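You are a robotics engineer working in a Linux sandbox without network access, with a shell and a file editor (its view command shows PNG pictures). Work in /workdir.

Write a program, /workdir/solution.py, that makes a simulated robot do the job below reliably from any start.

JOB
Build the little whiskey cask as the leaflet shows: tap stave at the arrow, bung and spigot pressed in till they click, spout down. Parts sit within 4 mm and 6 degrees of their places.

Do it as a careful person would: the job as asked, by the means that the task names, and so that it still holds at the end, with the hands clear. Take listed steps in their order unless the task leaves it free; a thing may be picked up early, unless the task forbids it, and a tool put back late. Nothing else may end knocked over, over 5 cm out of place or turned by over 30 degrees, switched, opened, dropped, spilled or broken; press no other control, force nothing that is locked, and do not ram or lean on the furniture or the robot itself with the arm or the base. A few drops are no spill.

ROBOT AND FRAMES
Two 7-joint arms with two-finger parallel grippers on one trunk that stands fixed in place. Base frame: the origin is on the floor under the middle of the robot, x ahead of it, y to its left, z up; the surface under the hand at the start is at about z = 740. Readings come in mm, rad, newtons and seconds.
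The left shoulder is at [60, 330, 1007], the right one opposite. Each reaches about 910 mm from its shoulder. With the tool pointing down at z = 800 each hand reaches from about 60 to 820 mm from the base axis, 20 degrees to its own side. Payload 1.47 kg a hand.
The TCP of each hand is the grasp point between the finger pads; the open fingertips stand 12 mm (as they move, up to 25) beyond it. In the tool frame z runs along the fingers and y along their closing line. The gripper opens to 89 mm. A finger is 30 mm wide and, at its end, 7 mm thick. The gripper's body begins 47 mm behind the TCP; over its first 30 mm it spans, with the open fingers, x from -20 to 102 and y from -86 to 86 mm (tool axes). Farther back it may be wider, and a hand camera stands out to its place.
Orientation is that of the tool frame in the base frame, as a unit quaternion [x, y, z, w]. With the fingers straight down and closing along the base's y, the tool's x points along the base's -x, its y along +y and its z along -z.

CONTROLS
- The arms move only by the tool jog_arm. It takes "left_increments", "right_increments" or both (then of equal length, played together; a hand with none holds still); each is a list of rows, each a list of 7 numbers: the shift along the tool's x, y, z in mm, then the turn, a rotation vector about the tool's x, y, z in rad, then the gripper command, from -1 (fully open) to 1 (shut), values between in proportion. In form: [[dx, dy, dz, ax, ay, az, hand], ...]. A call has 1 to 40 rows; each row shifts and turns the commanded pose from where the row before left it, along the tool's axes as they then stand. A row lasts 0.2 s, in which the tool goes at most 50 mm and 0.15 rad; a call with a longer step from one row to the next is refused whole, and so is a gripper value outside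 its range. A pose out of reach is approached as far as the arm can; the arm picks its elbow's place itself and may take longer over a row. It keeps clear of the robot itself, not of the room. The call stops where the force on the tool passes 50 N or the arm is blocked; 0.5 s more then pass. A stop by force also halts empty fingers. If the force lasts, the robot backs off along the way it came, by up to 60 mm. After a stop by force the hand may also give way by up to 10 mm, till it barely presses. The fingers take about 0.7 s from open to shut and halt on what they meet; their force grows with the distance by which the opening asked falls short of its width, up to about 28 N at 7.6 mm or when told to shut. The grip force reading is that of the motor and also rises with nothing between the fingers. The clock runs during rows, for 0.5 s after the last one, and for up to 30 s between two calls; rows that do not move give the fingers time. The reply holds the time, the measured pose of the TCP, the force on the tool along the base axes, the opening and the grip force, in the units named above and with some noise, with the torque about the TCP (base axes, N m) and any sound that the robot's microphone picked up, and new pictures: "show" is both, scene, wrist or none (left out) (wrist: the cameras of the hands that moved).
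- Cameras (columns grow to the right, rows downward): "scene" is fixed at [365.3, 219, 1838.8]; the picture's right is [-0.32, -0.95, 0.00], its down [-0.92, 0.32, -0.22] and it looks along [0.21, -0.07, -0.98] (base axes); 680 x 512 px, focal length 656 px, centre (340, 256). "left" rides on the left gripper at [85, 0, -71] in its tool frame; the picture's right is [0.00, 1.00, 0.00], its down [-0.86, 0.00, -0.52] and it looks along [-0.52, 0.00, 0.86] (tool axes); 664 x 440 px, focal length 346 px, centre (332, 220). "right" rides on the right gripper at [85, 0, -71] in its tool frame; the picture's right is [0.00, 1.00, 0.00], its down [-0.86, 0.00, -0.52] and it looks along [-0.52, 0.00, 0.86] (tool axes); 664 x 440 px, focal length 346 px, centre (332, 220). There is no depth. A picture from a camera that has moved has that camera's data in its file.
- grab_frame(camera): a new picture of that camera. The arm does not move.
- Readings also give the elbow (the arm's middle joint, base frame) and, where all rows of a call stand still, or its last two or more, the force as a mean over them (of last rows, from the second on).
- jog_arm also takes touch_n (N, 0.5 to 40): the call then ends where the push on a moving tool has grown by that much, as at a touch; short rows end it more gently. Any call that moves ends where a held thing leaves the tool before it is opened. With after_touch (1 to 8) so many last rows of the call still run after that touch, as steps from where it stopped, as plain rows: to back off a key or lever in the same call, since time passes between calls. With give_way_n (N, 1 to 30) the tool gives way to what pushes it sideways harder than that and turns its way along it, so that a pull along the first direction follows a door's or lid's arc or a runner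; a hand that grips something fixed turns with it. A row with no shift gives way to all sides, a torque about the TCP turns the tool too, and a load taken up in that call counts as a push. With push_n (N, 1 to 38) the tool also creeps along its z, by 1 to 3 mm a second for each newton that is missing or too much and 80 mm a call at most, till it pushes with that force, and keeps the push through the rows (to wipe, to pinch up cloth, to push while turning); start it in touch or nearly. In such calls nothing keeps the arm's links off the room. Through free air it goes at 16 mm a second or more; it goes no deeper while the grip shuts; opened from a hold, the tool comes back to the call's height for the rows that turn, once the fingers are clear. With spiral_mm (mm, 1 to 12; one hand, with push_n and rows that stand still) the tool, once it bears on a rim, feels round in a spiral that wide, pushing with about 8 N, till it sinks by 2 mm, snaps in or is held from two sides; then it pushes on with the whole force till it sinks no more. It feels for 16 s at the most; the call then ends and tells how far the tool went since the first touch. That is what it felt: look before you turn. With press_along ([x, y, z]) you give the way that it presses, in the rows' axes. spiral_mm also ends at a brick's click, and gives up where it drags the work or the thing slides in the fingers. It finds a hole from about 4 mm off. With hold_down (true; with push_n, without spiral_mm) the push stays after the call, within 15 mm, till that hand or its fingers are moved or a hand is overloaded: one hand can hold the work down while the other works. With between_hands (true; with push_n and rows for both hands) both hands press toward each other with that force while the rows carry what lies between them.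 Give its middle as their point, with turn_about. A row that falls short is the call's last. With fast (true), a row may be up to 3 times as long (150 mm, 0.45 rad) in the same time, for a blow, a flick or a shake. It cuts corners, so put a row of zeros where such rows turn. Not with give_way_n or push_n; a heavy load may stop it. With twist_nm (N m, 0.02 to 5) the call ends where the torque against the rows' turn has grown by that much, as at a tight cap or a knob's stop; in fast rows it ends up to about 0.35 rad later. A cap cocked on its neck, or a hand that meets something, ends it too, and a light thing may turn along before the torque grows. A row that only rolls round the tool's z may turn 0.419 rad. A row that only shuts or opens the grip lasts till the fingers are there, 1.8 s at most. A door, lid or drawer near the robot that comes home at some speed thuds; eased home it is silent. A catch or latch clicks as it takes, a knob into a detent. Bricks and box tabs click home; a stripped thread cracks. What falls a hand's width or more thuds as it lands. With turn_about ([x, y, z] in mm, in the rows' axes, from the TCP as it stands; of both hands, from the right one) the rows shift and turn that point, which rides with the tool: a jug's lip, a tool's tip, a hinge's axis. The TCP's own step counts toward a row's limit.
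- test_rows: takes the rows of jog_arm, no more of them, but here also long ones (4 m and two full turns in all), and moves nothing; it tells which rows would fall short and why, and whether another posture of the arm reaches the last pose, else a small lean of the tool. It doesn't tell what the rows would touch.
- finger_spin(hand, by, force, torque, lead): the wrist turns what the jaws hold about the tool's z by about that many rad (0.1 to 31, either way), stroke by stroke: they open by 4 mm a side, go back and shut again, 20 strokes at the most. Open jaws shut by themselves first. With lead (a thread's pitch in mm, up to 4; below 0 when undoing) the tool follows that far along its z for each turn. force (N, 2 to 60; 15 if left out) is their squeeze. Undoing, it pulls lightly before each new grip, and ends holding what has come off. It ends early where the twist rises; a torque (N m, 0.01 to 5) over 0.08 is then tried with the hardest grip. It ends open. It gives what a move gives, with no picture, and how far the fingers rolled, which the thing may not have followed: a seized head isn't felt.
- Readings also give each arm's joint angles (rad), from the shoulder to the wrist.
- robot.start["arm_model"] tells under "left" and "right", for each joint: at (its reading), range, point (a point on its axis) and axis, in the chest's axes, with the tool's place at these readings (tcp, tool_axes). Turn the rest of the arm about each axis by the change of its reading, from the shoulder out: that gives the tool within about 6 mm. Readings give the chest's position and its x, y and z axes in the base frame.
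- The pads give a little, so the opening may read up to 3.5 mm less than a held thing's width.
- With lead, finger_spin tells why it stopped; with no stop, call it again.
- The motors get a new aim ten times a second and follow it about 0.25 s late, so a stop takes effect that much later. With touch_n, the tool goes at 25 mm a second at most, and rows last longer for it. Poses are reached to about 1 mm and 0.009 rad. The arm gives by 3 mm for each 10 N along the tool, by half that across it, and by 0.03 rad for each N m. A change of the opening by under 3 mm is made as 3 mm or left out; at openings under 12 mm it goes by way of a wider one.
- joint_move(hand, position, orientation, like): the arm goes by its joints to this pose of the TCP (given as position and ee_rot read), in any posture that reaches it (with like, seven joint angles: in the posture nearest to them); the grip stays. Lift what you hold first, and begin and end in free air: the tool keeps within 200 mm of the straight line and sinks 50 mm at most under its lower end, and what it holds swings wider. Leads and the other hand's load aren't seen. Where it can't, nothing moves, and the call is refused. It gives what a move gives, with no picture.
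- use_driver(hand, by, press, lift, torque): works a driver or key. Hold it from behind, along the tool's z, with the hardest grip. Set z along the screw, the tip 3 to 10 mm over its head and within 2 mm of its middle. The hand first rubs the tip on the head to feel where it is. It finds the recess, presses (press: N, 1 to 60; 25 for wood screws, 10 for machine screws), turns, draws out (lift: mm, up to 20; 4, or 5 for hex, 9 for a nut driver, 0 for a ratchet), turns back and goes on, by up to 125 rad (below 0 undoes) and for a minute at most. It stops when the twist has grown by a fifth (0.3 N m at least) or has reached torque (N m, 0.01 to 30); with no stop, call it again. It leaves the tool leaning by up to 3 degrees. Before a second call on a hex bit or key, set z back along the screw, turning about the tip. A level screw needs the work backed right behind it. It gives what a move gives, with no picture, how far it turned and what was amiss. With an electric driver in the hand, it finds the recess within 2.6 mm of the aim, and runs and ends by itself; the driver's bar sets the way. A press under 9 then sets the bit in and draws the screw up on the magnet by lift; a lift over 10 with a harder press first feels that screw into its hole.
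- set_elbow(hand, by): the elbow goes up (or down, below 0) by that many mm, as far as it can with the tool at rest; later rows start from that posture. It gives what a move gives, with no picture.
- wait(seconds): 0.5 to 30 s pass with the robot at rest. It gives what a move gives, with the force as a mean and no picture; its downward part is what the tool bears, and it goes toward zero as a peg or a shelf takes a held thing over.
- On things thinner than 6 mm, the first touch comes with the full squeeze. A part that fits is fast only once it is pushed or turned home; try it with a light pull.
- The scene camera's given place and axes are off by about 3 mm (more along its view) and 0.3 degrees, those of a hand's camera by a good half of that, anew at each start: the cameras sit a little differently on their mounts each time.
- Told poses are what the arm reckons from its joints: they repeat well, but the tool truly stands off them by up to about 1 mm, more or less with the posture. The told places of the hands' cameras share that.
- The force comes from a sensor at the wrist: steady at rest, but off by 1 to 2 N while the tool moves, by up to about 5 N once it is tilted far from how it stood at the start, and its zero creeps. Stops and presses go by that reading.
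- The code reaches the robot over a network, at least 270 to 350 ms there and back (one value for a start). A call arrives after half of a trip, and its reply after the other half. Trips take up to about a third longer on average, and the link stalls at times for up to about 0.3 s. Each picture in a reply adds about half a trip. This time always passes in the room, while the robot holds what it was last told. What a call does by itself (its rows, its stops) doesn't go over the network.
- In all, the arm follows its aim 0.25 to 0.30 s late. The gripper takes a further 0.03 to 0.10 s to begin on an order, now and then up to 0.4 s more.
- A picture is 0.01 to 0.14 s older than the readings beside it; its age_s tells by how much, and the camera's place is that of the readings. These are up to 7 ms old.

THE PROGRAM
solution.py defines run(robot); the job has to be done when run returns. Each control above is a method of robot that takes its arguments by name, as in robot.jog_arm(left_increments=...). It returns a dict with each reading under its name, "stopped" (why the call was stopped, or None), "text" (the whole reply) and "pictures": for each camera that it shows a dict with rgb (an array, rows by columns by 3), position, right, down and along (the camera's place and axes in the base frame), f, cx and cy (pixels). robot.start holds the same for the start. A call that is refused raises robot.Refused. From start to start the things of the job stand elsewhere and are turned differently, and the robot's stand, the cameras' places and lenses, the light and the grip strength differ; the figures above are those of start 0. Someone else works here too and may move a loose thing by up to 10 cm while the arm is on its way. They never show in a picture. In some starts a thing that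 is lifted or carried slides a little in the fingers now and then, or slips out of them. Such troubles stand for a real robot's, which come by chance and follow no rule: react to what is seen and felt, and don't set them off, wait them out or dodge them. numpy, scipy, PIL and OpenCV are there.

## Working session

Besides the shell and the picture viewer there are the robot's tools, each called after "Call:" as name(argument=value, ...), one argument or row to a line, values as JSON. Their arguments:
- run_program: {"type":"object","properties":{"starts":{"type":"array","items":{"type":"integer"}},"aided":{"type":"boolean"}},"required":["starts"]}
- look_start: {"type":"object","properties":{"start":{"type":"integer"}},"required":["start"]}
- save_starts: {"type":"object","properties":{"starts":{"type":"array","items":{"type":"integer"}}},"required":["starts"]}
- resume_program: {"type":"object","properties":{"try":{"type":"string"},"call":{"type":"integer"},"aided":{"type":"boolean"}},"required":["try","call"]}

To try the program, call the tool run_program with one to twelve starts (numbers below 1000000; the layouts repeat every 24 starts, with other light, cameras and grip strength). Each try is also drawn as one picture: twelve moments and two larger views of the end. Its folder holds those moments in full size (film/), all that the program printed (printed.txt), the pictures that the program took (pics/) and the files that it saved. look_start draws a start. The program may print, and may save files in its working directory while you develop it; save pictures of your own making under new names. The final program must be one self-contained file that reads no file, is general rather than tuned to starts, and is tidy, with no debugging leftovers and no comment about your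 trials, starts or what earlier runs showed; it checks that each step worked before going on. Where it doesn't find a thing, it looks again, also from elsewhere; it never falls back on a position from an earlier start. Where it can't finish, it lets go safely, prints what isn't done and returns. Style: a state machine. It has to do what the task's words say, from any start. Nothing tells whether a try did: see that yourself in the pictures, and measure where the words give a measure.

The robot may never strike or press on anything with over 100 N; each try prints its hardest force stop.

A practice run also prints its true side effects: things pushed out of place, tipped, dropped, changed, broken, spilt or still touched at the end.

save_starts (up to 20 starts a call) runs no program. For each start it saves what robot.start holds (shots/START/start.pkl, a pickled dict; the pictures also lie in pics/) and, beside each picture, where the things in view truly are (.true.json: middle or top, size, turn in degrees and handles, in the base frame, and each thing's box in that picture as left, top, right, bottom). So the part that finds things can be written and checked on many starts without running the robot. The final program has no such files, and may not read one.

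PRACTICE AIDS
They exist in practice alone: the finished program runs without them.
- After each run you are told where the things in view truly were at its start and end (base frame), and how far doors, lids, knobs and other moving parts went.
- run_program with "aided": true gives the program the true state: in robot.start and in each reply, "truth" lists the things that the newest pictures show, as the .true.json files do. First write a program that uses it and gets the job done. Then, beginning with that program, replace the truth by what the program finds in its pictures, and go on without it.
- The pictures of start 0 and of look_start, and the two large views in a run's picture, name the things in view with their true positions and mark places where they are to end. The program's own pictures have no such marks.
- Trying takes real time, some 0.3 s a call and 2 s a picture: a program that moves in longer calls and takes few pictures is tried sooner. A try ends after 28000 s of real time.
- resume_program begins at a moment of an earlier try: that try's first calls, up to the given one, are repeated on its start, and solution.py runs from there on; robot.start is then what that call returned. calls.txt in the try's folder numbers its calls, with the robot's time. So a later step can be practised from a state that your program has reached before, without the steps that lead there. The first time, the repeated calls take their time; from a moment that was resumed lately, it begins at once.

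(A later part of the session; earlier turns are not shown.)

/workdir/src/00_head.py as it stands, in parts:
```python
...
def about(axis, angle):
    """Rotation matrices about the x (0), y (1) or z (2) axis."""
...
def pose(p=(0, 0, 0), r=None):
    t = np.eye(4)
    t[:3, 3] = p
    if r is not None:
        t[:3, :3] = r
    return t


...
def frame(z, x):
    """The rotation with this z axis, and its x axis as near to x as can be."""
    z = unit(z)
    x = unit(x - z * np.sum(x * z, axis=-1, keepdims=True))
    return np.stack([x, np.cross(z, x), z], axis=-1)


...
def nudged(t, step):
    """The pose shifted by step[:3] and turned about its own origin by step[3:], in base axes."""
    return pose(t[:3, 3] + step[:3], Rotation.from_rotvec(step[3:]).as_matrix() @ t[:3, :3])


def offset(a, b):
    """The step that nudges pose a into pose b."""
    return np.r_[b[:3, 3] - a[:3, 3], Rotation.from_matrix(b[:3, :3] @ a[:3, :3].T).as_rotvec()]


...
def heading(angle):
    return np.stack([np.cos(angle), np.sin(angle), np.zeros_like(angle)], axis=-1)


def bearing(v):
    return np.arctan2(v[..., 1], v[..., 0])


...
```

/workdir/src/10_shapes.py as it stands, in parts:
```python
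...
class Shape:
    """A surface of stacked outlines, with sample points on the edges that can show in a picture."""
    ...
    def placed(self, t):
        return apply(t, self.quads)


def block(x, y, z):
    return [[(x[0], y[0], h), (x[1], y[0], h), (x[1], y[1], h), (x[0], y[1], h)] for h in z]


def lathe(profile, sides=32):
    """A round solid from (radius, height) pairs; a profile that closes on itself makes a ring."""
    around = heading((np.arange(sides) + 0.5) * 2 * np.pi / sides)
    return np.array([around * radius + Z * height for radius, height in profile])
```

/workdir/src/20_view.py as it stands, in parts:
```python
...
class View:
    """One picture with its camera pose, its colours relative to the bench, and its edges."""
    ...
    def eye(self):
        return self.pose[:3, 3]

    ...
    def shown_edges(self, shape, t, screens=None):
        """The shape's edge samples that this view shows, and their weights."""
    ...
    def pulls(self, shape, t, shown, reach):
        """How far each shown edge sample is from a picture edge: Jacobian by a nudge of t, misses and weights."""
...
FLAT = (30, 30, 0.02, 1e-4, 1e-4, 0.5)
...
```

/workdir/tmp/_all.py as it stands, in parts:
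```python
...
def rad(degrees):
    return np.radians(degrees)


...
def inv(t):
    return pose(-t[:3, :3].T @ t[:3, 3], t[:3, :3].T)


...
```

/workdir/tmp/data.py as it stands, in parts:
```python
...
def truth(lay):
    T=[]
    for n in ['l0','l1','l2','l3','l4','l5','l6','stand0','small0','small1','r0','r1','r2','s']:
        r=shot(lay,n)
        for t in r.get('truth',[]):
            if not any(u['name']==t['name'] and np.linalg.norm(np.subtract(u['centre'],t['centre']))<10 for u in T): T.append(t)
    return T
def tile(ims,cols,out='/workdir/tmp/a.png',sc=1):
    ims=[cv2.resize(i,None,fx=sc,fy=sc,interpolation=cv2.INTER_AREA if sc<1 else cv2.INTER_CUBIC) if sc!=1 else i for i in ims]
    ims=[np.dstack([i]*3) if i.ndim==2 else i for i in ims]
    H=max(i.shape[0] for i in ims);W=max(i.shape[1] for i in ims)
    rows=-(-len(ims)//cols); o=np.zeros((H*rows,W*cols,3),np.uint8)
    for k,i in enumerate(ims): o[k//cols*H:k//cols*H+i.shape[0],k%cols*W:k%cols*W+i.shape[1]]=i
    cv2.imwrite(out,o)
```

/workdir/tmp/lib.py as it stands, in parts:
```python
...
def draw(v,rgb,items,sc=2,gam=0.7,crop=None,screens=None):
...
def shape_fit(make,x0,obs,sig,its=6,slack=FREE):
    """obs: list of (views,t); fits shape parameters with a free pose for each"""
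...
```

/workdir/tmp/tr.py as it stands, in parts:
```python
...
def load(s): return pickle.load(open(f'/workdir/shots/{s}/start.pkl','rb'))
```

```bash
cd /workdir; cat dev/kin0.py dev/base0.py dev/build.py tmp/lib.py tmp/data.py tmp/fs.py tmp/rect.py tmp/v.py; cat solution.py
```

```text
import numpy as np
from scipy.spatial.transform import Rotation as Rot
def rot_axis(k,a):
    a=np.asarray(a,float); c,s=np.cos(a),np.sin(a); M=np.zeros(a.shape+(3,3)); i,j=(k+1)%3,(k+2)%3
    M[...,k,k]=1;M[...,i,i]=c;M[...,j,j]=c;M[...,j,i]=s;M[...,i,j]=-s
    return M
Rx=lambda a:rot_axis(0,a); Ry=lambda a:rot_axis(1,a); Rz=lambda a:rot_axis(2,a)
UP=np.array([52.5,0,293.]);FORE=np.array([-77.5,0,342.5]);HAND=np.array([-76,0,246.8]);FLIP=np.diag([-1.,-1,1])
LO=np.array([-3.054,-2.024,-3.054,0.4,-3.054,-1.658,-3.054]);HI=np.array([3.054,2.059,3.054,3.159,3.054,3.106,3.054])
SIGN={'left':np.array([-1,1,-1,1,-1,1,-1.]),'right':np.ones(7)}
SH={'left':np.array([60,330,1007.]),'right':np.array([60,-330,1007.])}
def fk(h,q):
    q=np.asarray(q)*SIGN[h]
    R3=Rz(q[...,0])@Ry(q[...,1])@Rz(q[...,2]);E=SH[h]+R3@UP;R4=R3@Ry(q[...,3]);W=E+R4@FORE
    R6=R4@Rz(q[...,4])@Ry(q[...,5])
    return W+R6@HAND,R6@Rz(q[...,6])@FLIP,E,W
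def ik(h,p,R,n=121):
    q7=np.linspace(LO[6],HI[6],n);R6=R@FLIP@Rz(-q7);W=p-SH[h]-R6@HAND;d=np.linalg.norm(W,axis=1)
    la,lb=np.linalg.norm(UP),np.linalg.norm(FORE);c=(d*d-la*la-lb*lb)/(2*la*lb);ok=np.abs(c)<1
    q7,R6,W,d=q7[ok],R6[ok],W[ok],d[ok];q4=0.3998+np.arccos(c[ok])
    wl=(Ry(-q4)@UP+FORE)/d[:,None];w=W/d[:,None];y=R6[:,:,1];wy=(w*y).sum(1);e1=w-wy[:,None]*y;m=np.linalg.norm(e1,axis=1)+1e-12;e1/=m[:,None];e2=np.cross(y,e1)
    ca=wl[:,2]/m;ok=np.abs(ca)<1;sa=np.sqrt(np.clip(1-ca*ca,0,1));out=[]
    for sg in(1,-1):
        u=ca[:,None]*e1+sg*sa[:,None]*e2;x=(w-wl[:,2:]*u)/wl[:,:1];R4=np.stack([x,np.cross(u,x),u],-1)
        R3=R4@Ry(-q4);M=np.swapaxes(R4,1,2)@R6
        q5=np.arctan2(-M[:,0,1],M[:,1,1]);q6=np.arctan2(-M[:,2,0],M[:,2,2])
        for s2 in(1,-1):
            q2=s2*np.arccos(np.clip(R3[:,2,2],-1,1));q1=np.arctan2(s2*R3[:,1,2],s2*R3[:,0,2]);q3=np.arctan2(s2*R3[:,2,1],-s2*R3[:,2,0])
            out.append(np.stack([q1,q2,q3,q4,q5,q6,q7],1)[ok])
    Q=np.concatenate(out);Q=Q[((Q>=LO)&(Q<=HI)).all(1)]
    return Q*SIGN[h]
import numpy as np, cv2, pickle, time
from scipy.spatial.transform import Rotation as Rot
def unit(v):
    v=np.asarray(v,float); return v/np.linalg.norm(v)
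def frame(z,x):
    z=unit(z); x=np.asarray(x,float); x=unit(x-z*(x@z)); return np.column_stack([x,np.cross(z,x),z])
CAM_P=np.array([85.,0,-71]); CAM_A=unit([-0.5175,0,0.8557])
CAM_R=np.column_stack([[0,1,0],np.cross(CAM_A,[0,1,0]),CAM_A])
class Arm:
    def __init__(s,robot,h):
        s.robot=robot; s.h=h; s.g=-1; s.read(robot.start)
    def read(s,r):
        s.r=r; s.p=np.array(r[s.h+'_position']); s.R=Rot.from_quat(r[s.h+'_ee_rot']).as_matrix()
    def rows(s,p,R,step=40,ang=0.14,p0=None,R0=None):
        p0=s.p if p0 is None else p0; R0=s.R if R0 is None else R0
        rv=Rot.from_matrix(R0.T@R).as_rotvec()
        n=max(1,int(np.ceil(max(np.linalg.norm(p-p0)/step,np.linalg.norm(rv)/ang))))
        out=[];Rc=R0
        for i in range(n):
            out.append([*(Rc.T@(p-p0)/n),*(rv/n),s.g]); Rc=Rc@Rot.from_rotvec(rv/n).as_matrix()
        return [[float(x) for x in r] for r in out]
    def go(s,p,R=None,step=40,**k):
        R=s.R if R is None else R; p=np.asarray(p,float)
        rows=s.rows(p,R,step)
        while rows:
            r=s.robot.jog_arm(**{s.h+'_increments':rows[:40]},**k); rows=rows[40:]
            s.read(r)
            if r['stopped']: break
        print(s.h,'go',p.round(1),'err',(s.p-p).round(1),np.degrees(Rot.from_matrix(R.T@s.R).magnitude()).round(2),r['stopped'],r[s.h+'_joint angles'],r[s.h+'_force'])
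        return r
    def look(s,target,direc,dist,down,name=None):
        a=unit(direc); d=np.asarray(down,float); d=unit(d-a*(a@d)); Rc=np.column_stack([np.cross(d,a),d,a])
        R=Rc@CAM_R.T; p=np.asarray(target)-a*dist-R@CAM_P
        s.go(p,R)
        return s.snap(name)
    def snap(s,name=None):
        r=s.robot.grab_frame(camera=s.h); pic=r['pictures'][s.h]
        if name: pickle.dump(r,open(name+'.pkl','wb'))
        return pic
from kin0 import *
def best_q(h,p,R,q0=None):
    Q=ik(h,np.asarray(p,float),R)
    if not len(Q): return None
    _,_,E,W=fk(h,Q)
    m=np.minimum(Q-LO,HI-Q).min(1)
    c=np.abs(Q[:,2])*.7+np.abs(Q[:,4])*.7-E[:,2]/200+3*np.clip(0.3-m,0,1)/0.3+np.clip(880-W[:,2],0,1e3)/10
    if q0 is not None: c=c+0.03*np.abs(Q-q0).sum(1)
    return Q[c.argmin()]
def jm(s,p,R):
    q=best_q(s.h,p,R,np.array(s.r[s.h+'_joint angles']))
    if q is None: print('no ik',p); return False
    try:
        r=s.robot.joint_move(hand=s.h,position=[float(x) for x in p],orientation=[float(x) for x in Rot.from_matrix(R).as_quat()],like=[float(x) for x in q])
    except s.robot.Refused as e:
        print('refused',p,e); return False
    s.read(r); print(s.h,'jm',np.round(p),q.round(2),r[s.h+'_joint angles'],(s.p-p).round(1),r['stopped'],r['t']); return True
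Arm.jm=jm
def campose(target,direc,dist,down):
    a=unit(direc); d=np.asarray(down,float); d=unit(d-a*(a@d)); Rc=np.column_stack([np.cross(d,a),d,a])
    R=Rc@CAM_R.T; return np.asarray(target)-a*dist-R@CAM_P,R
def look2(s,target,direc,dist,down,name,joint=False):
    p,R=campose(target,direc,dist,down)
    if best_q(s.h,p,R) is None: print(name,'unreachable'); return
    if joint: s.jm(p,R)
    else: s.go(p,R)
    s.snap(name)
Arm.look2=look2
def grip(s,w,n=1):
    s.g=float(np.clip(1-2*w/89,-1,1)); r=s.robot.jog_arm(**{s.h+'_increments':[[0,0,0,0,0,0,s.g]]*n}); s.read(r)
    print(s.h,'grip',w,r[s.h+'_width'],r[s.h+'_grasp_force'],r['t']); return r
Arm.grip=grip
def down(yaw): 
    a=np.radians(yaw); return frame([0,0,-1],[np.cos(a),np.sin(a),0])
import glob,sys
def source(upto='99'):
    return ''.join(open(f).read() for f in sorted(glob.glob('/workdir/src/[0-9]*.py')) if f.split('/')[-1][:2]<=upto)
if __name__=='__main__':
    s=source().rstrip('\n')+'\n'
    for f in sys.argv[1:]: s+='\n\n'+open(f).read()
    open('/workdir/solution.py','w').write(s); print(len(s.splitlines()),'lines')
import sys,time,pickle,glob
sys.path.insert(0,'/workdir/dev')
import build
open('/workdir/tmp/_all.py','w').write(build.source())
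from _all import *
from data import *
np.set_printoptions(precision=2,suppress=True,linewidth=170)
def draw(v,rgb,items,sc=2,gam=0.7,crop=None,screens=None):
    im=cv2.resize((255*(rgb[...,::-1]/255.)**gam).astype(np.uint8),None,fx=sc,fy=sc,interpolation=cv2.INTER_CUBIC);U=[]
    cols=[(0,255,0),(255,0,255),(255,255,0),(0,0,255),(255,0,0),(0,255,255),(255,255,255),(128,255,128)]
    for n,(shape,t) in enumerate(items):
        k,w=v.shown_edges(shape,t,screens);P=apply(t,shape.points[k]);T=shape.tangents[k]@t[:3,:3].T*0.8
        a=(v.project(P-T)+.5)*sc-.5;b=(v.project(P+T)+.5)*sc-.5;U.append(a)
        for p,q in zip(a,b): cv2.line(im,tuple(np.round(p*8).astype(int).tolist()),tuple(np.round(q*8).astype(int).tolist()),cols[n%8],1,cv2.LINE_AA,3)
    if crop is not None and len(np.concatenate(U)):
        U=np.concatenate(U);lo=np.maximum(U.min(0)-crop,0).astype(int);hi=(U.max(0)+crop).astype(int);im=im[lo[1]:hi[1],lo[0]:hi[0]]
    return im
def shape_fit(make,x0,obs,sig,its=6,slack=FREE):
    """obs: list of (views,t); fits shape parameters with a free pose for each"""
    x=np.array(x0,float);T=[t for _,t in obs]
    for it in range(its):
        S=make(x);H=np.diag(1/np.square(sig));g=H@(np.array(x0)-x);sc=[]
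        D=[]
        for j in range(len(x)):
            y=x.copy();y[j]+=1e-3;S2=make(y);D.append((S2.points-S.points)/1e-3 if S2.points.shape==S.points.shape else S.points*0)
        D=np.array(D)
        for i,(views,_) in enumerate(obs):
            T[i],s,_=fit(S,T[i],views,slack=slack,reaches=(4,3,2,1.5) if it==0 else (1.5,1));sc.append(s);A=[];B=[];W=[]
            for v in views:
                sh=v.shown_edges(S,T[i])
                if not len(sh[0]): continue
                J,m,w=v.pulls(S,T[i],sh,2 if it<its-2 else 1.2);A.append(np.c_[np.einsum('jnk,nk->nj',D[:,sh[0]]@T[i][:3,:3].T,J[:,:3]),J]);B.append(m);W.append(w/(1+(m/1.)**2))
            A,B,W=map(np.concatenate,(A,B,W));h=A.T*W@A;b=A.T*W@B;n=len(x);h[n:,n:]+=np.diag(1/np.square(slack))
            K=h[:n,n:]@np.linalg.inv(h[n:,n:]);H=H+h[:n,:n]-K@h[n:,:n];g=g+b[:n]-K@b[n:]
        x+=np.linalg.solve(H,g)
    print(x,'\n sd',np.sqrt(np.diag(np.linalg.inv(H))),'\n score',np.array(sc));return x,T
import glob,pickle,numpy as np,cv2
def folder(lay):
    for s in range(100,124):
        if s%24==lay: return glob.glob('/workdir/runs/00[89]_start%d'%s)[0]
def shot(lay,n): return pickle.load(open(folder(lay)+'/%s.pkl'%n,'rb'))
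def pic(lay,n): return list(shot(lay,n)['pictures'].values())[0]
def truth(lay):
    T=[]
    for n in ['l0','l1','l2','l3','l4','l5','l6','stand0','small0','small1','r0','r1','r2','s']:
        r=shot(lay,n)
        for t in r.get('truth',[]):
            if not any(u['name']==t['name'] and np.linalg.norm(np.subtract(u['centre'],t['centre']))<10 for u in T): T.append(t)
    return T
def tile(ims,cols,out='/workdir/tmp/a.png',sc=1):
    ims=[cv2.resize(i,None,fx=sc,fy=sc,interpolation=cv2.INTER_AREA if sc<1 else cv2.INTER_CUBIC) if sc!=1 else i for i in ims]
    ims=[np.dstack([i]*3) if i.ndim==2 else i for i in ims]
    H=max(i.shape[0] for i in ims);W=max(i.shape[1] for i in ims)
    rows=-(-len(ims)//cols); o=np.zeros((H*rows,W*cols,3),np.uint8)
    for k,i in enumerate(ims): o[k//cols*H:k//cols*H+i.shape[0],k%cols*W:k%cols*W+i.shape[1]]=i
    cv2.imwrite(out,o)
from lib import *
def stave(x):
    a,gap=42,x[0]
    prof=[(0,x[1]),(x[2],x[3]),(x[4],x[5]),(x[6],x[7]),(x[6],x[8]),(x[9],x[10]),(x[9],x[11]),(x[12],x[13]),(x[12],x[14]),(125,x[15])]
    rings=[]
    for z,t in prof:
        r=a+t;h=np.pi/8-np.arcsin(gap/r);ang=np.linspace(h,-h,7);w=a*np.tan(np.pi/8)-gap/np.cos(np.pi/8)
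        rings.append(np.r_[[[-w,0,z],[w,0,z]],np.c_[r*np.sin(ang),r*np.cos(ang)-a,np.full(7,z)]]-[0,8.5,62.5])
    return Shape(np.array(rings),spacing=3.13)
obs=[];pics=[]
for a in (163,118,73,28,-17,-62,-107):
    c=pickle.load(open('../runs/006_start1/tap_%d.pkl'%a,'rb'))['pictures']['right']
    tool=pose([420,0,1030],frame(-Z,heading(rad(a))))
    scr=Shape(block((-17,17),(5,20),(-60,25.5)),block((-17,17),(-20,-5),(-60,25.5))).placed(tool)
    v=View(c,screens=[scr]);t=tool@pose([0,-2.5,58],frame(-Z,X));obs.append(([v],t));pics.append(c)
x0=[0.5,11.5,18,12,52,17,69.5,17,15,90,14.5,12.3,110.5,12,9.7,9.7]
x,T=shape_fit(stave,x0,obs,[1,2,5,2,5,2,3,.3,2,3,2,2,3,2,2,2],its=10)
tile([draw(o[0][0],c['rgb'],[(stave(x),t)],sc=2.5,crop=12) for o,c,t in zip(obs,pics,T)],7)
for a,t in zip((163,118,73,28,-17,-62,-107),T):
    tool=pose([420,0,1030],frame(-Z,heading(rad(a))));print(offset(pose([0,-2.5,58],frame(-Z,X)),inv(tool)@t)*[1,1,1,57,57,57])
import pickle,cv2,numpy as np
from scipy.spatial.transform import Rotation as Rot
def L(f): return pickle.load(open(f,'rb'))
def proj(c,P):
    d=np.asarray(P,float)-c['position'];z=d@c['along']
    return np.stack([c['cx']+c['f']*(d@c['right'])/z,c['cy']+c['f']*(d@c['down'])/z],-1)
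def rect(c,o,u,v,ur,vr,sc,grid=10,gam=0.6,off=-0.5):
    U,V=np.meshgrid(np.arange(ur[0]*sc,ur[1]*sc)/sc,np.arange(vr[0]*sc,vr[1]*sc)/sc)
    q=(proj(c,np.asarray(o,float)+U[...,None]*np.asarray(u)+V[...,None]*np.asarray(v))+off).astype(np.float32)
    im=cv2.remap(c['rgb'][...,::-1],q[...,0],q[...,1],cv2.INTER_CUBIC);im=(255*(im/255.)**gam).astype(np.uint8);g=im.copy()
    if grid:
      for a in range(int(np.ceil(ur[0]/grid))*grid,int(ur[1]),grid):
        x=int((a-ur[0])*sc);cv2.line(g,(x,0),(x,9999),(255,255,0),1);cv2.putText(im,str(a),(x+1,10),0,.35,(255,0,255),1);cv2.putText(g,str(a),(x+1,10),0,.35,(255,0,255),1)
      for a in range(int(np.ceil(vr[0]/grid))*grid,int(vr[1]),grid):
        y=int((a-vr[0])*sc);cv2.line(g,(0,y),(9999,y),(255,255,0),1);cv2.putText(im,str(a),(0,y-1),0,.35,(255,0,255),1);cv2.putText(g,str(a),(0,y-1),0,.35,(255,0,255),1)
    return cv2.addWeighted(im,.65,g,.35,0)
def tool(r,h): return np.array(r[h+'_position']),Rot.from_quat(r[h+'_ee_rot']).as_matrix()
def tile(ims,cols,out='/workdir/tmp/a.png'):
    H=max(i.shape[0] for i in ims);W=max(i.shape[1] for i in ims)
    rows=-(-len(ims)//cols); o=np.zeros((H*rows,W*cols,3),np.uint8)
    for k,i in enumerate(ims): o[k//cols*H:k//cols*H+i.shape[0],k%cols*W:k%cols*W+i.shape[1]]=i
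    cv2.imwrite(out,o)
import sys,cv2,numpy as np,pickle
# usage: v.py out scale cols file[:x0,y0,x1,y1] ...
out,sc,cols=sys.argv[1],float(sys.argv[2]),int(sys.argv[3]); ims=[]
for a in sys.argv[4:]:
    f,_,c=a.partition(':')
    if f.endswith('.pkl'):
        r=pickle.load(open(f,'rb')); p=r['pictures'] if 'pictures' in r else {'a':r}
        im=list(p.values())[0]['rgb'][...,::-1]
    else: im=cv2.imread(f)
    if c:
        v=c.split(','); x0,y0,x1,y1=map(int,v[:4]); im=im[y0:y1,x0:x1]
        if 'r' in v[4:]: im=im[::-1,::-1]
        if 'g' in v[4:]: im=(255*(im/255.)**0.6).astype(np.uint8)
    ims.append(cv2.resize(np.ascontiguousarray(im),None,fx=sc,fy=sc,interpolation=cv2.INTER_CUBIC if sc>=1 else cv2.INTER_AREA))
H=max(i.shape[0] for i in ims);W=max(i.shape[1] for i in ims)
rows=-(-len(ims)//cols); o=np.zeros((H*rows,W*cols,3),np.uint8)
for k,i in enumerate(ims): o[k//cols*H:k//cols*H+i.shape[0],k%cols*W:k%cols*W+i.shape[1]]=i
cv2.imwrite(out,o)
import sys; sys.path.insert(0,'/workdir/dev')
from base0 import *
def view(A,cam,tg,name,joint=False):
    cam=np.array(cam,float); d=np.array(tg,float)-cam
    dn=SH[A.h]-cam; dn[2]=0; dn=unit(dn)+[-1,0,0]
    for k in range(10):
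        p,R=campose(cam+d,d,np.linalg.norm(d),dn)
        if best_q(A.h,p+[8,0,0],R) is not None: break
        b=SH[A.h]-cam; b[2]=0; cam=cam+unit(b)*15; d=np.array(tg,float)-cam
    if joint: A.jm(p,R)
    else: A.go(p,R,step=48)
    r=A.robot.grab_frame(camera=A.h); r['readings']=A.r; pickle.dump(r,open(name+'.pkl','wb'))
def run(robot):
    LOG=open('log.txt','w'); sys.stdout=LOG; print(time.time())
    L=Arm(robot,'left'); R=Arm(robot,'right'); T={t['name']:np.array(t['centre']) for t in robot.start['truth']}
    view(R,[480,-260,1080],[500,-230,740],'r0',True)
    view(L,[450,470,1080],[490,430,740],'l0',True)
    view(L,[630,490,1080],[630,440,740],'l1')
    view(L,[810,470,1080],[790,430,740],'l2')
    view(L,[780,190,1080],[770,220,740],'l3')
    view(L,[620,150,1080],[620,200,740],'l4')
    view(L,[450,170,1080],[490,210,740],'l5')
    for t in L.r['truth']: T[t['name']]=np.array(t['centre'])
    s=T.get('cask stand',np.array([580,60,760]))
    view(L,s+[-40,70,250],s,'stand0')
    view(L,s+[40,-30,250],s,'stand1')
    for t in L.r['truth']: T[t['name']]=np.array(t['centre'])
    b=(T.get('bung',np.array([750,30,750]))+T.get('brass spigot',np.array([750,100,770])))/2
    view(L,b+[-70,-40,230],b,'small0')
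    view(L,b+[-20,80,230],b,'small1')
    view(L,[620,330,1030],[620,330,740],'l6')
    L.go([450,450,1050])
    view(R,[720,-240,1080],[740,-220,740],'r1')
    view(R,[620,-40,1080],[640,-60,740],'r2')
    pickle.dump(robot.grab_frame(camera='scene'),open('s.pkl','wb'))
    print(time.time()); LOG.flush(); sys.stdout=sys.__stdout__
```

View /workdir/start0/pics/000_scene.png

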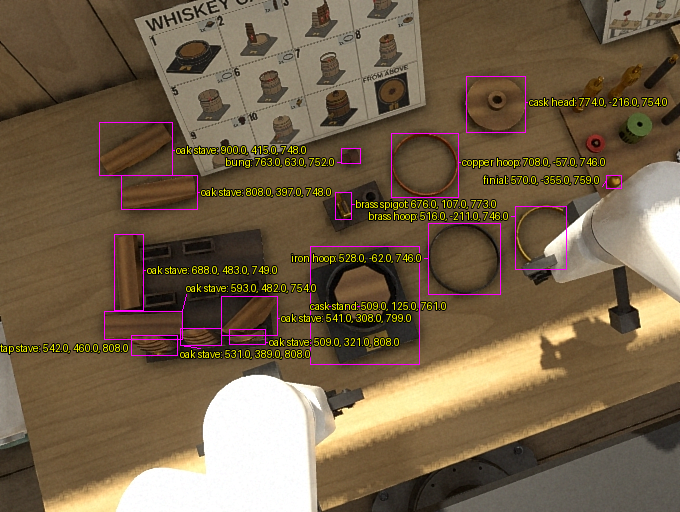

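View /workdir/tmp/a.png

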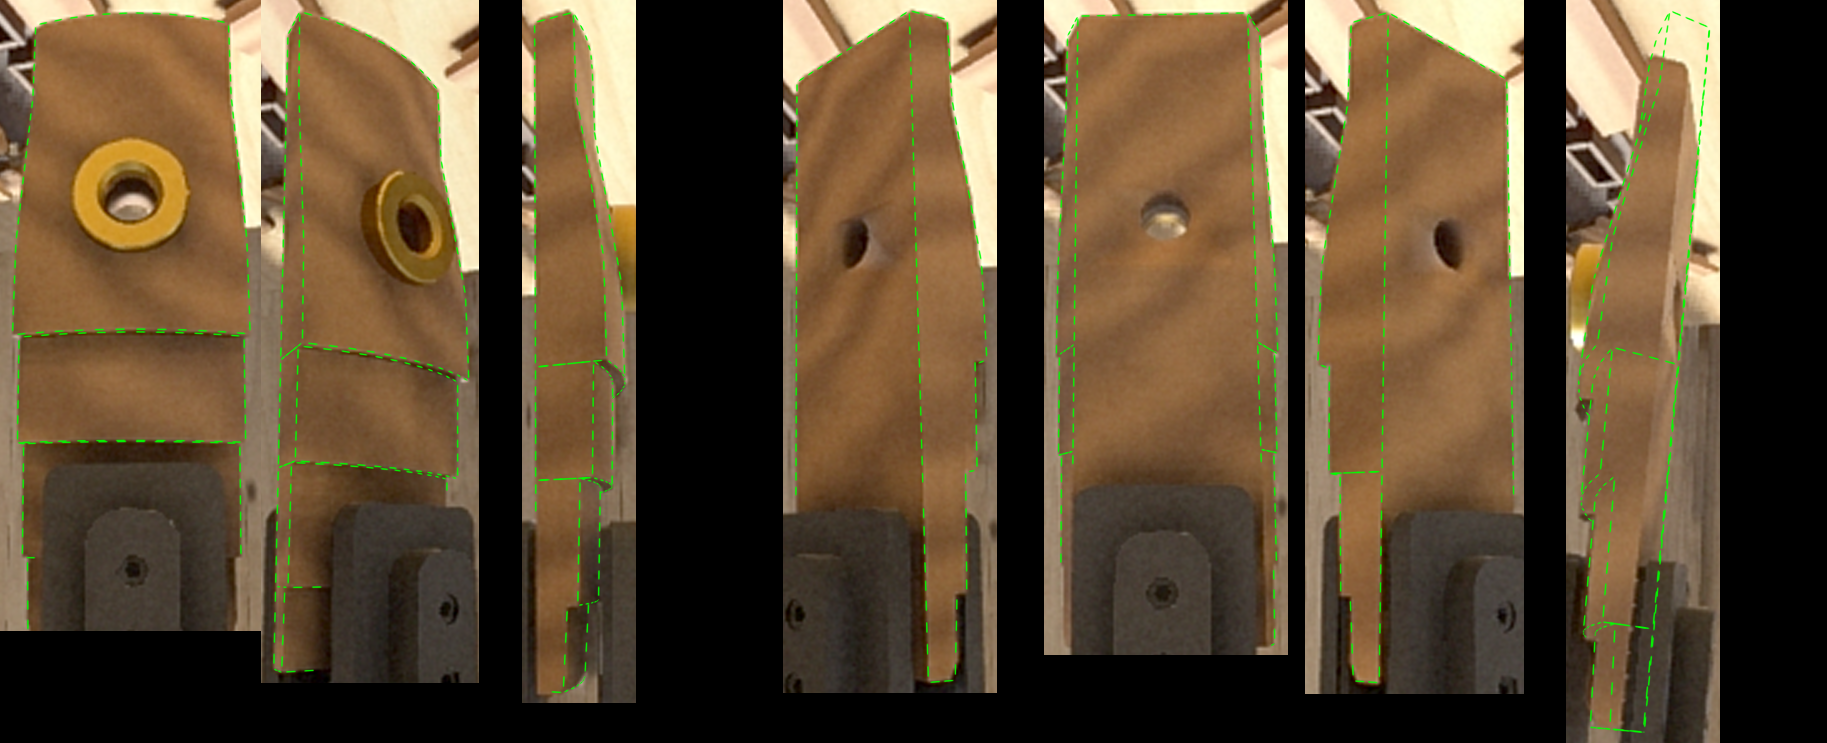

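```bash
cd /workdir/tmp; ls ../runs/005_start0 ../runs/006_start1 ../runs/004_start0 | tr '\n' ' '; python3 -c "
from data import *
for t in truth(0)[:30]: print(t)
" | cut -c1-330 | head -30
python3 v.py a.png 1.4 2 ../runs/006_start1/stand_t0.pkl ../runs/006_start1/stand_o0.pkl ../runs/006_start1/stand_t90.pkl ../runs/006_start1/stand_o90.pkl
```

```text
../runs/004_start0: calls.txt film film.png head1.pkl hoop1.pkl leaf0.pkl leaf1.pkl leaf2.pkl leaf3.pkl leaf4.pkl pics printed.txt rack0.pkl rack1.pkl solution.py spig0.pkl spig1.pkl stand0.pkl stand1.pkl stave1.pkl  ../runs/005_start0: calls.txt film film.png leaf_150_-130.pkl leaf_150_-50.pkl leaf_150_125.pkl leaf_150_30.pkl leaf_250_-130.pkl leaf_250_-50.pkl leaf_250_125.pkl leaf_250_30.pkl leaf_70_-130.pkl leaf_70_-50.pkl leaf_70_125.pkl leaf_70_30.pkl pics printed.txt solution.py spig_-120.pkl spig_-60.pkl spig_0.pkl spig_60.pkl  ../runs/006_start1: brasso.pkl brasst.pkl calls.txt coppero.pkl film film.png gripA_0.pkl gripA_10.pkl gripA_25.pkl gripA_45.pkl gripA_60.pkl gripA_89.pkl gripB_0.pkl gripB_89.pkl heado.pkl irono.pkl iront.pkl own_0.pkl own_10.pkl own_25.pkl own_45.pkl own_60.pkl own_89.pkl pics printed.txt solution.py stand_o-90.pkl stand_o0.pkl stand_o90.pkl stand_t-90.pkl stand_t0.pkl stand_t90.pkl tap_-107.pkl tap_-17.pkl tap_-62.pkl tap_118.pkl tap_163.pkl tap_28.pkl tap_73.pkl tap_held0.pkl tap_held1.pkl tap_pre.pkl {'name': 'cask stand', 'centre': [510.0, 125.0, 761.0], 'size': [140.0, 165.0, 42.0], 'yaw': -91.0, 'tilt': 0, 'foot_top_z': [740.0, 782.0]}
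{'name': 'tap stave', 'centre': [543.0, 460.0, 808.0], 'size': [45.0, 125.0, 20.0], 'yaw': -101.0, 'tilt': 90, 'foot_top_z': [746.0, 871.0]}
{'name': 'oak stave', 'centre': [531.0, 389.0, 808.0], 'size': [45.0, 17.0, 125.0], 'yaw': -100.0, 'tilt': 0, 'foot_top_z': [746.0, 871.0]}
{'name': 'oak stave', 'centre': [509.0, 321.0, 808.0], 'size': [45.0, 17.0, 125.0], 'yaw': -100.0, 'tilt': 10, 'foot_top_z': [745.0, 871.0]}
{'name': 'oak stave', 'centre': [688.0, 483.0, 749.0], 'size': [45.0, 17.0, 125.0], 'yaw': -100.0, 'tilt': 90, 'foot_top_z': [736.0, 762.0]}
{'name': 'oak stave', 'centre': [593.0, 482.0, 754.0], 'size': [45.0, 17.0, 125.0], 'yaw': 163.0, 'tilt': 90, 'foot_top_z': [744.0, 765.0]}
{'name': 'oak stave', 'centre': [541.0, 308.0, 799.0], 'size': [45.0, 17.0, 125.0], 'yaw': -119.0, 'tilt': 38, 'foot_top_z': [739.0, 858.0]}
{'name': 'oak stave', 'centre': [900.0, 414.0, 748.0], 'size': [45.0, 17.0, 125.0], 'yaw': -165.0, 'tilt': 90, 'foot_top_z': [740.0, 757.0]}
{'name': 'oak stave', 'centre': [809.0, 397.0, 748.0], 'size': [45.0, 17.0, 125.0], 'yaw': 172.0, 'tilt': 90, 'foot_top_z': [740.0, 757.0]}
{'name': 'iron hoop', 'centre': [528.0, -62.0, 746.0], 'size': [121.0, 121.0, 13.0], 'yaw': 90.0, 'tilt': 0, 'foot_top_z': [740.0, 753.0]}
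{'name': 'copper hoop', 'centre': [708.0, -58.0, 746.0], 'size': [116.0, 116.0, 13.0], 'yaw': -86.0, 'tilt': 0, 'foot_top_z': [740.0, 753.0]}
{'name': 'brass hoop', 'centre': [516.0, -211.0, 746.0], 'size': [110.0, 110.0, 13.0], 'yaw': 112.0, 'tilt': 0, 'foot_top_z': [740.0, 753.0]}
{'name': 'cask head', 'centre': [774.0, -217.0, 754.0], 'size': [105.0, 105.0, 29.0], 'yaw': 81.0, 'tilt': 0, 'foot_top_z': [740.0, 769.0]}
{'name': 'bung', 'centre': [763.0, 63.0, 752.0], 'size': [24.0, 24.0, 29.0], 'yaw': 91.0, 'tilt': 90, 'foot_top_z': [740.0, 764.0]}
{'name': 'brass spigot', 'centre': [677.0, 107.0, 773.0], 'size': [16.0, 47.0, 45.0], 'yaw': -86.0, 'tilt': 90, 'foot_top_z': [750.0, 797.0]}
{'name': 'finial', 'centre': [570.0, -355.0, 759.0], 'size': [19.0, 19.0, 22.0], 'yaw': -90.0, 'tilt': 0, 'foot_top_z': [748.0, 770.0]}
{'name': 'stave holder', 'centre': [612.0, 374.0, 750.0], 'size': [212.0, 200.0, 21.0], 'yaw': -100.0, 'tilt': 0, 'foot_top_z': [740.0, 761.0]}
{'name': 'leaflet', 'centre': [911.0, 110.0, 873.0], 'size': [420.0, 193.0, 265.0], 'yaw': -90.0, 'tilt': 0, 'foot_top_z': [740.0, 1005.0]}
{'name': 'tap holder', 'centre': [677.0, 82.0, 753.0], 'size': [100.0, 60.0, 27.0], 'yaw': -86.0, 'tilt': 0, 'foot_top_z': [740.0, 767.0]}
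{'name': 'knurled pillar', 'centre': [720.0, -355.0, 803.0], 'size': [25.0, 25.0, 110.0], 'yaw': -90.0, 'tilt': 0, 'foot_top_z': [748.0, 858.0]}
```

View /workdir/tmp/a.png

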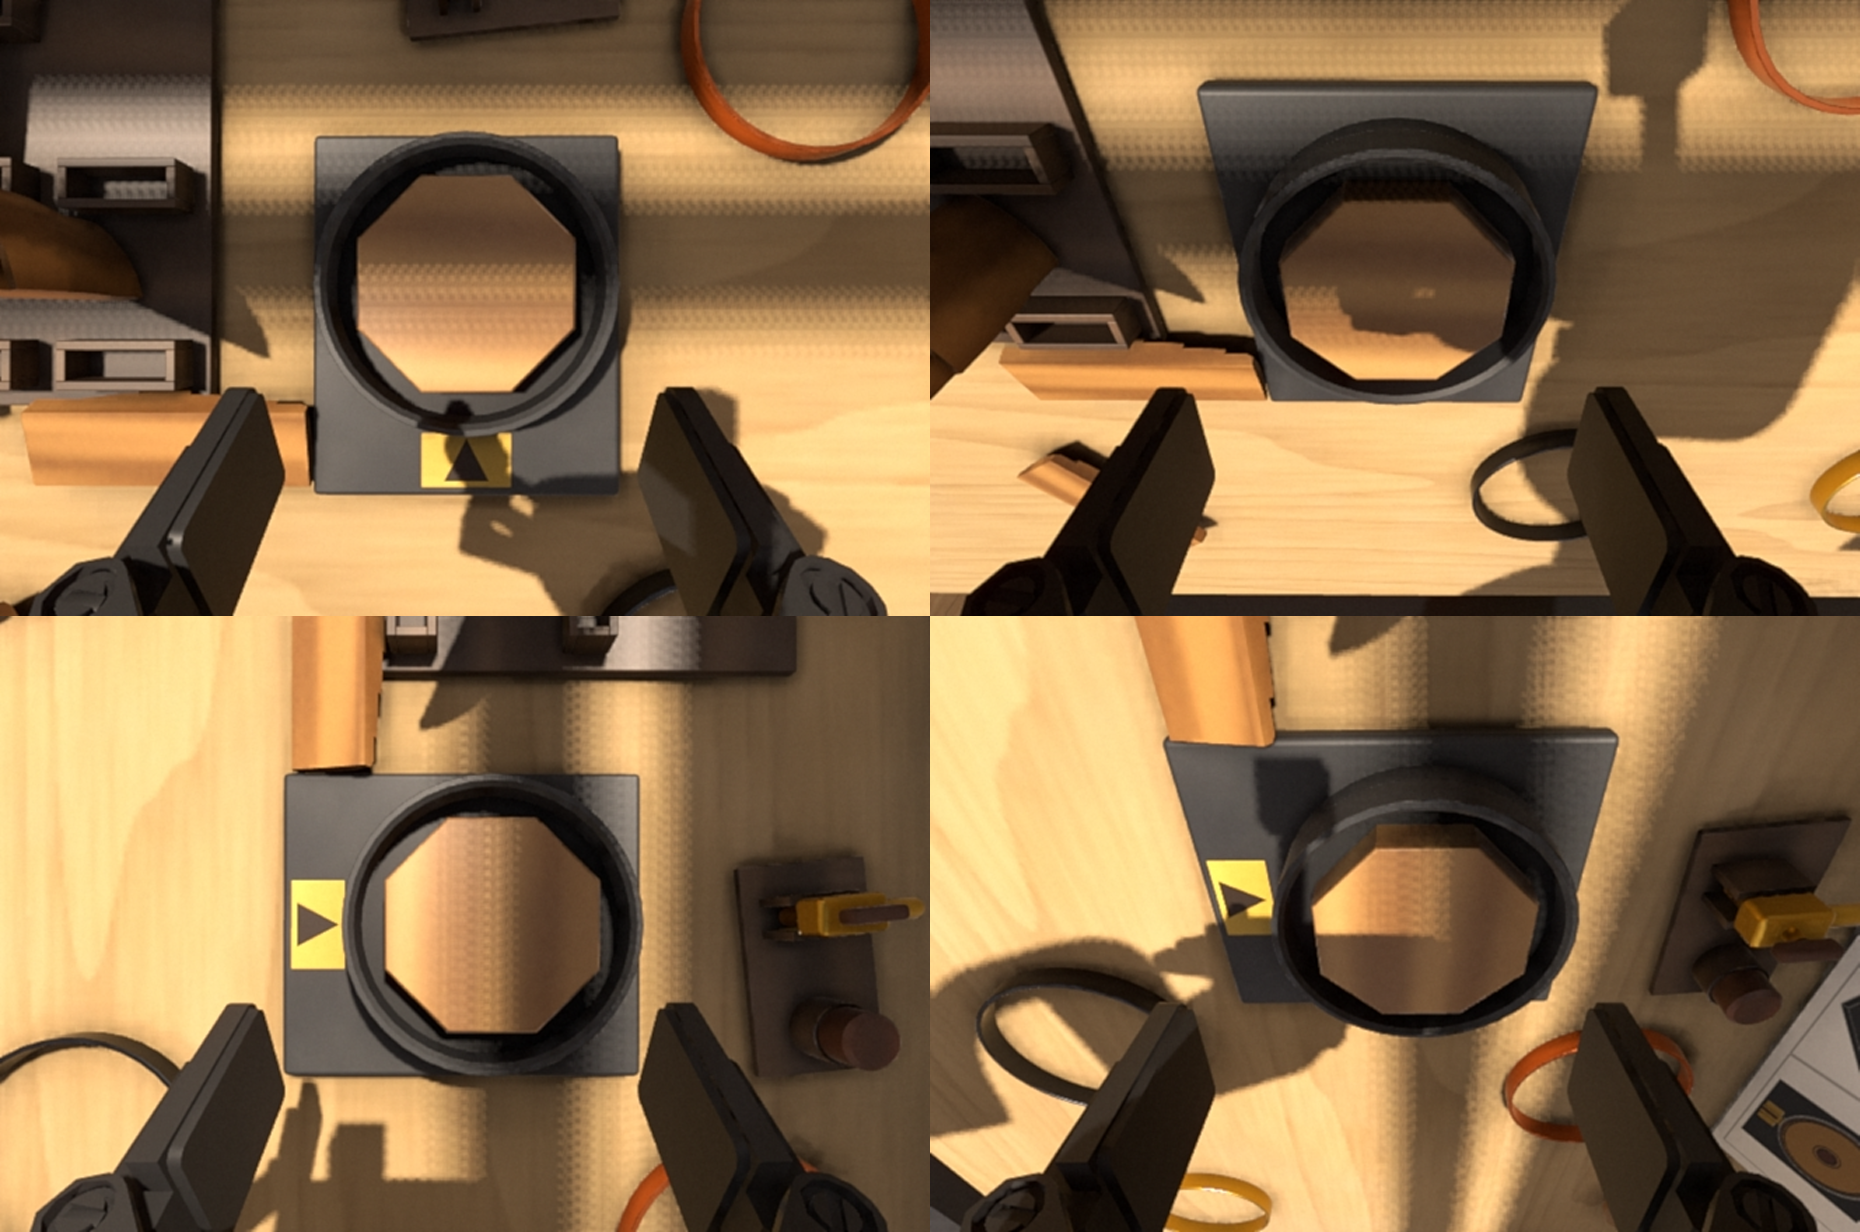

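```bash
cd /workdir; cat >> src/20_view.py <<'EOF'


def calibrate(shape, t, views, mount, slack=FLAT):
    """Finds how a hand's camera sits on its mount from views of one thing from several sides."""
    prior = np.diag(1 / np.square(np.r_[slack, 2.5, 2.5, 2.5, 0.004, 0.004, 0.004]))
    first = t
    for reach in (5, 3, 2, 1.5, 1.2, 1):
        parts = []
        for v in views:
            v.pose = v.told @ mount
            shown = v.shown_edges(shape, t)
            if len(shown[0]):
                slope, miss, weights = v.pulls(shape, t, shown, reach)
                lever = slope[:, 3:] + np.cross(t[:3, 3] - v.eye, slope[:, :3])
                parts.append((np.c_[slope, -slope[:, :3] @ v.told[:3, :3], -lever @ v.told[:3, :3]], miss, weights))
        slope, miss, weights = (np.concatenate(p) for p in zip(*parts))
        home, step = prior @ np.r_[offset(t, first), offset(mount, np.eye(4))], np.zeros(12)
        for scale in (reach, 0.6 * reach, 0.5 * reach):
            weighted = slope.T * (weights / (1 + ((miss - slope @ step) / scale) ** 2) / (4 * reach))
            step = np.linalg.solve(weighted @ slope + prior, weighted @ miss + home)
        t, mount = nudged(t, step[:6]), nudged(mount, step[6:])
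    for v in views:
        v.pose = v.told @ mount
    return t, mount
EOF
cat > tmp/fst.py <<'EOF'
from lib import *
def stand(x):
    return Shape(block((x[0],x[1]),(-x[2],x[2]),(0,x[3])),
      lathe([(x[4],x[3]),(x[4],x[5]),(x[6],x[5]),(x[6],x[3]),(x[4],x[3])],48),
      lathe([(x[7]/np.cos(np.pi/8),x[3]),(x[7]/np.cos(np.pi/8),x[8])],8),spacing=4.13)
names=['stand_t0','stand_o0','stand_t90','stand_o90','stand_t-90','stand_o-90']
pics=[list(pickle.load(open('../runs/006_start1/%s.pkl'%n,'rb'))['pictures'].values())[0] for n in names]
tool=lambda c: pose(c['position'],frame(c['along'],np.array(c['right'],float)))@inv(pose([85,0,-71],frame(np.array([-0.5175,0,0.8557]),Y)))
fing=Shape(block((-17,17),(44,60),(-60,13)),block((-17,17),(-60,-44),(-60,13)))
views=[View(c,screens=[fing.placed(tool(c))]) for c in pics]
s=[t for t in truth(1) if t['name']=='cask stand'][0];print(s)
a=rad(s['yaw']-90);t=pose(np.r_[s['centre'][:2],740]-12.5*heading(a),about(2,a))
x0=[-70,95,70,8,60,30,55,42,42]
x=x0;mount=np.eye(4)
for i in range(3):
    t,mount=calibrate(stand(x),t,views,mount);print(t[:3,3],np.degrees(bearing(t[:3,0])),offset(np.eye(4),mount)*[1,1,1,57,57,57])
    x,T=shape_fit(stand,x,[(views,t)],[1,1,1,3,4,10,4,2,2],its=8,slack=FLAT);t=T[0]
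tile([draw(v,c['rgb'],[(stand(x),t)],sc=2.2,crop=12,gam=0.5) for v,c in zip(views,pics)],3)
EOF
cd tmp; python3 fst.py
```

```text
{'name': 'cask stand', 'centre': [592.0, 60.0, 761.0], 'size': [140.0, 165.0, 42.0], 'yaw': -90.0, 'tilt': 0, 'foot_top_z': [740.0, 782.0]}
[605.15  60.09 740.  ] -179.56353749834415 [ 0.82  0.57 -1.26  0.15 -0.04 -0.04]
[-69.19  93.66  68.95  10.8   59.95  28.37  54.01  42.37  41.5 ] 
 sd [0.06 0.07 0.04 0.1  0.04 0.12 0.04 0.04 0.11] 
 score [0.6]
[604.98  60.35 740.02] -179.7088272519537 [ 0.6  -0.21 -1.36 -0.07  0.02 -0.12]
[-69.14  93.71  68.88  10.85  59.65  27.41  54.17  42.4   41.52] 
 sd [0.06 0.07 0.04 0.09 0.04 0.12 0.04 0.04 0.1 ] 
 score [0.62]
[605.04  60.38 740.02] -179.69428062365327 [ 0.63 -0.23 -1.34 -0.09  0.02 -0.15]
[-68.79  94.07  68.86  10.81  59.28  26.5   54.39  42.36  41.61] 
 sd [0.06 0.07 0.04 0.09 0.04 0.12 0.04 0.04 0.11] 
 score [0.63]
```

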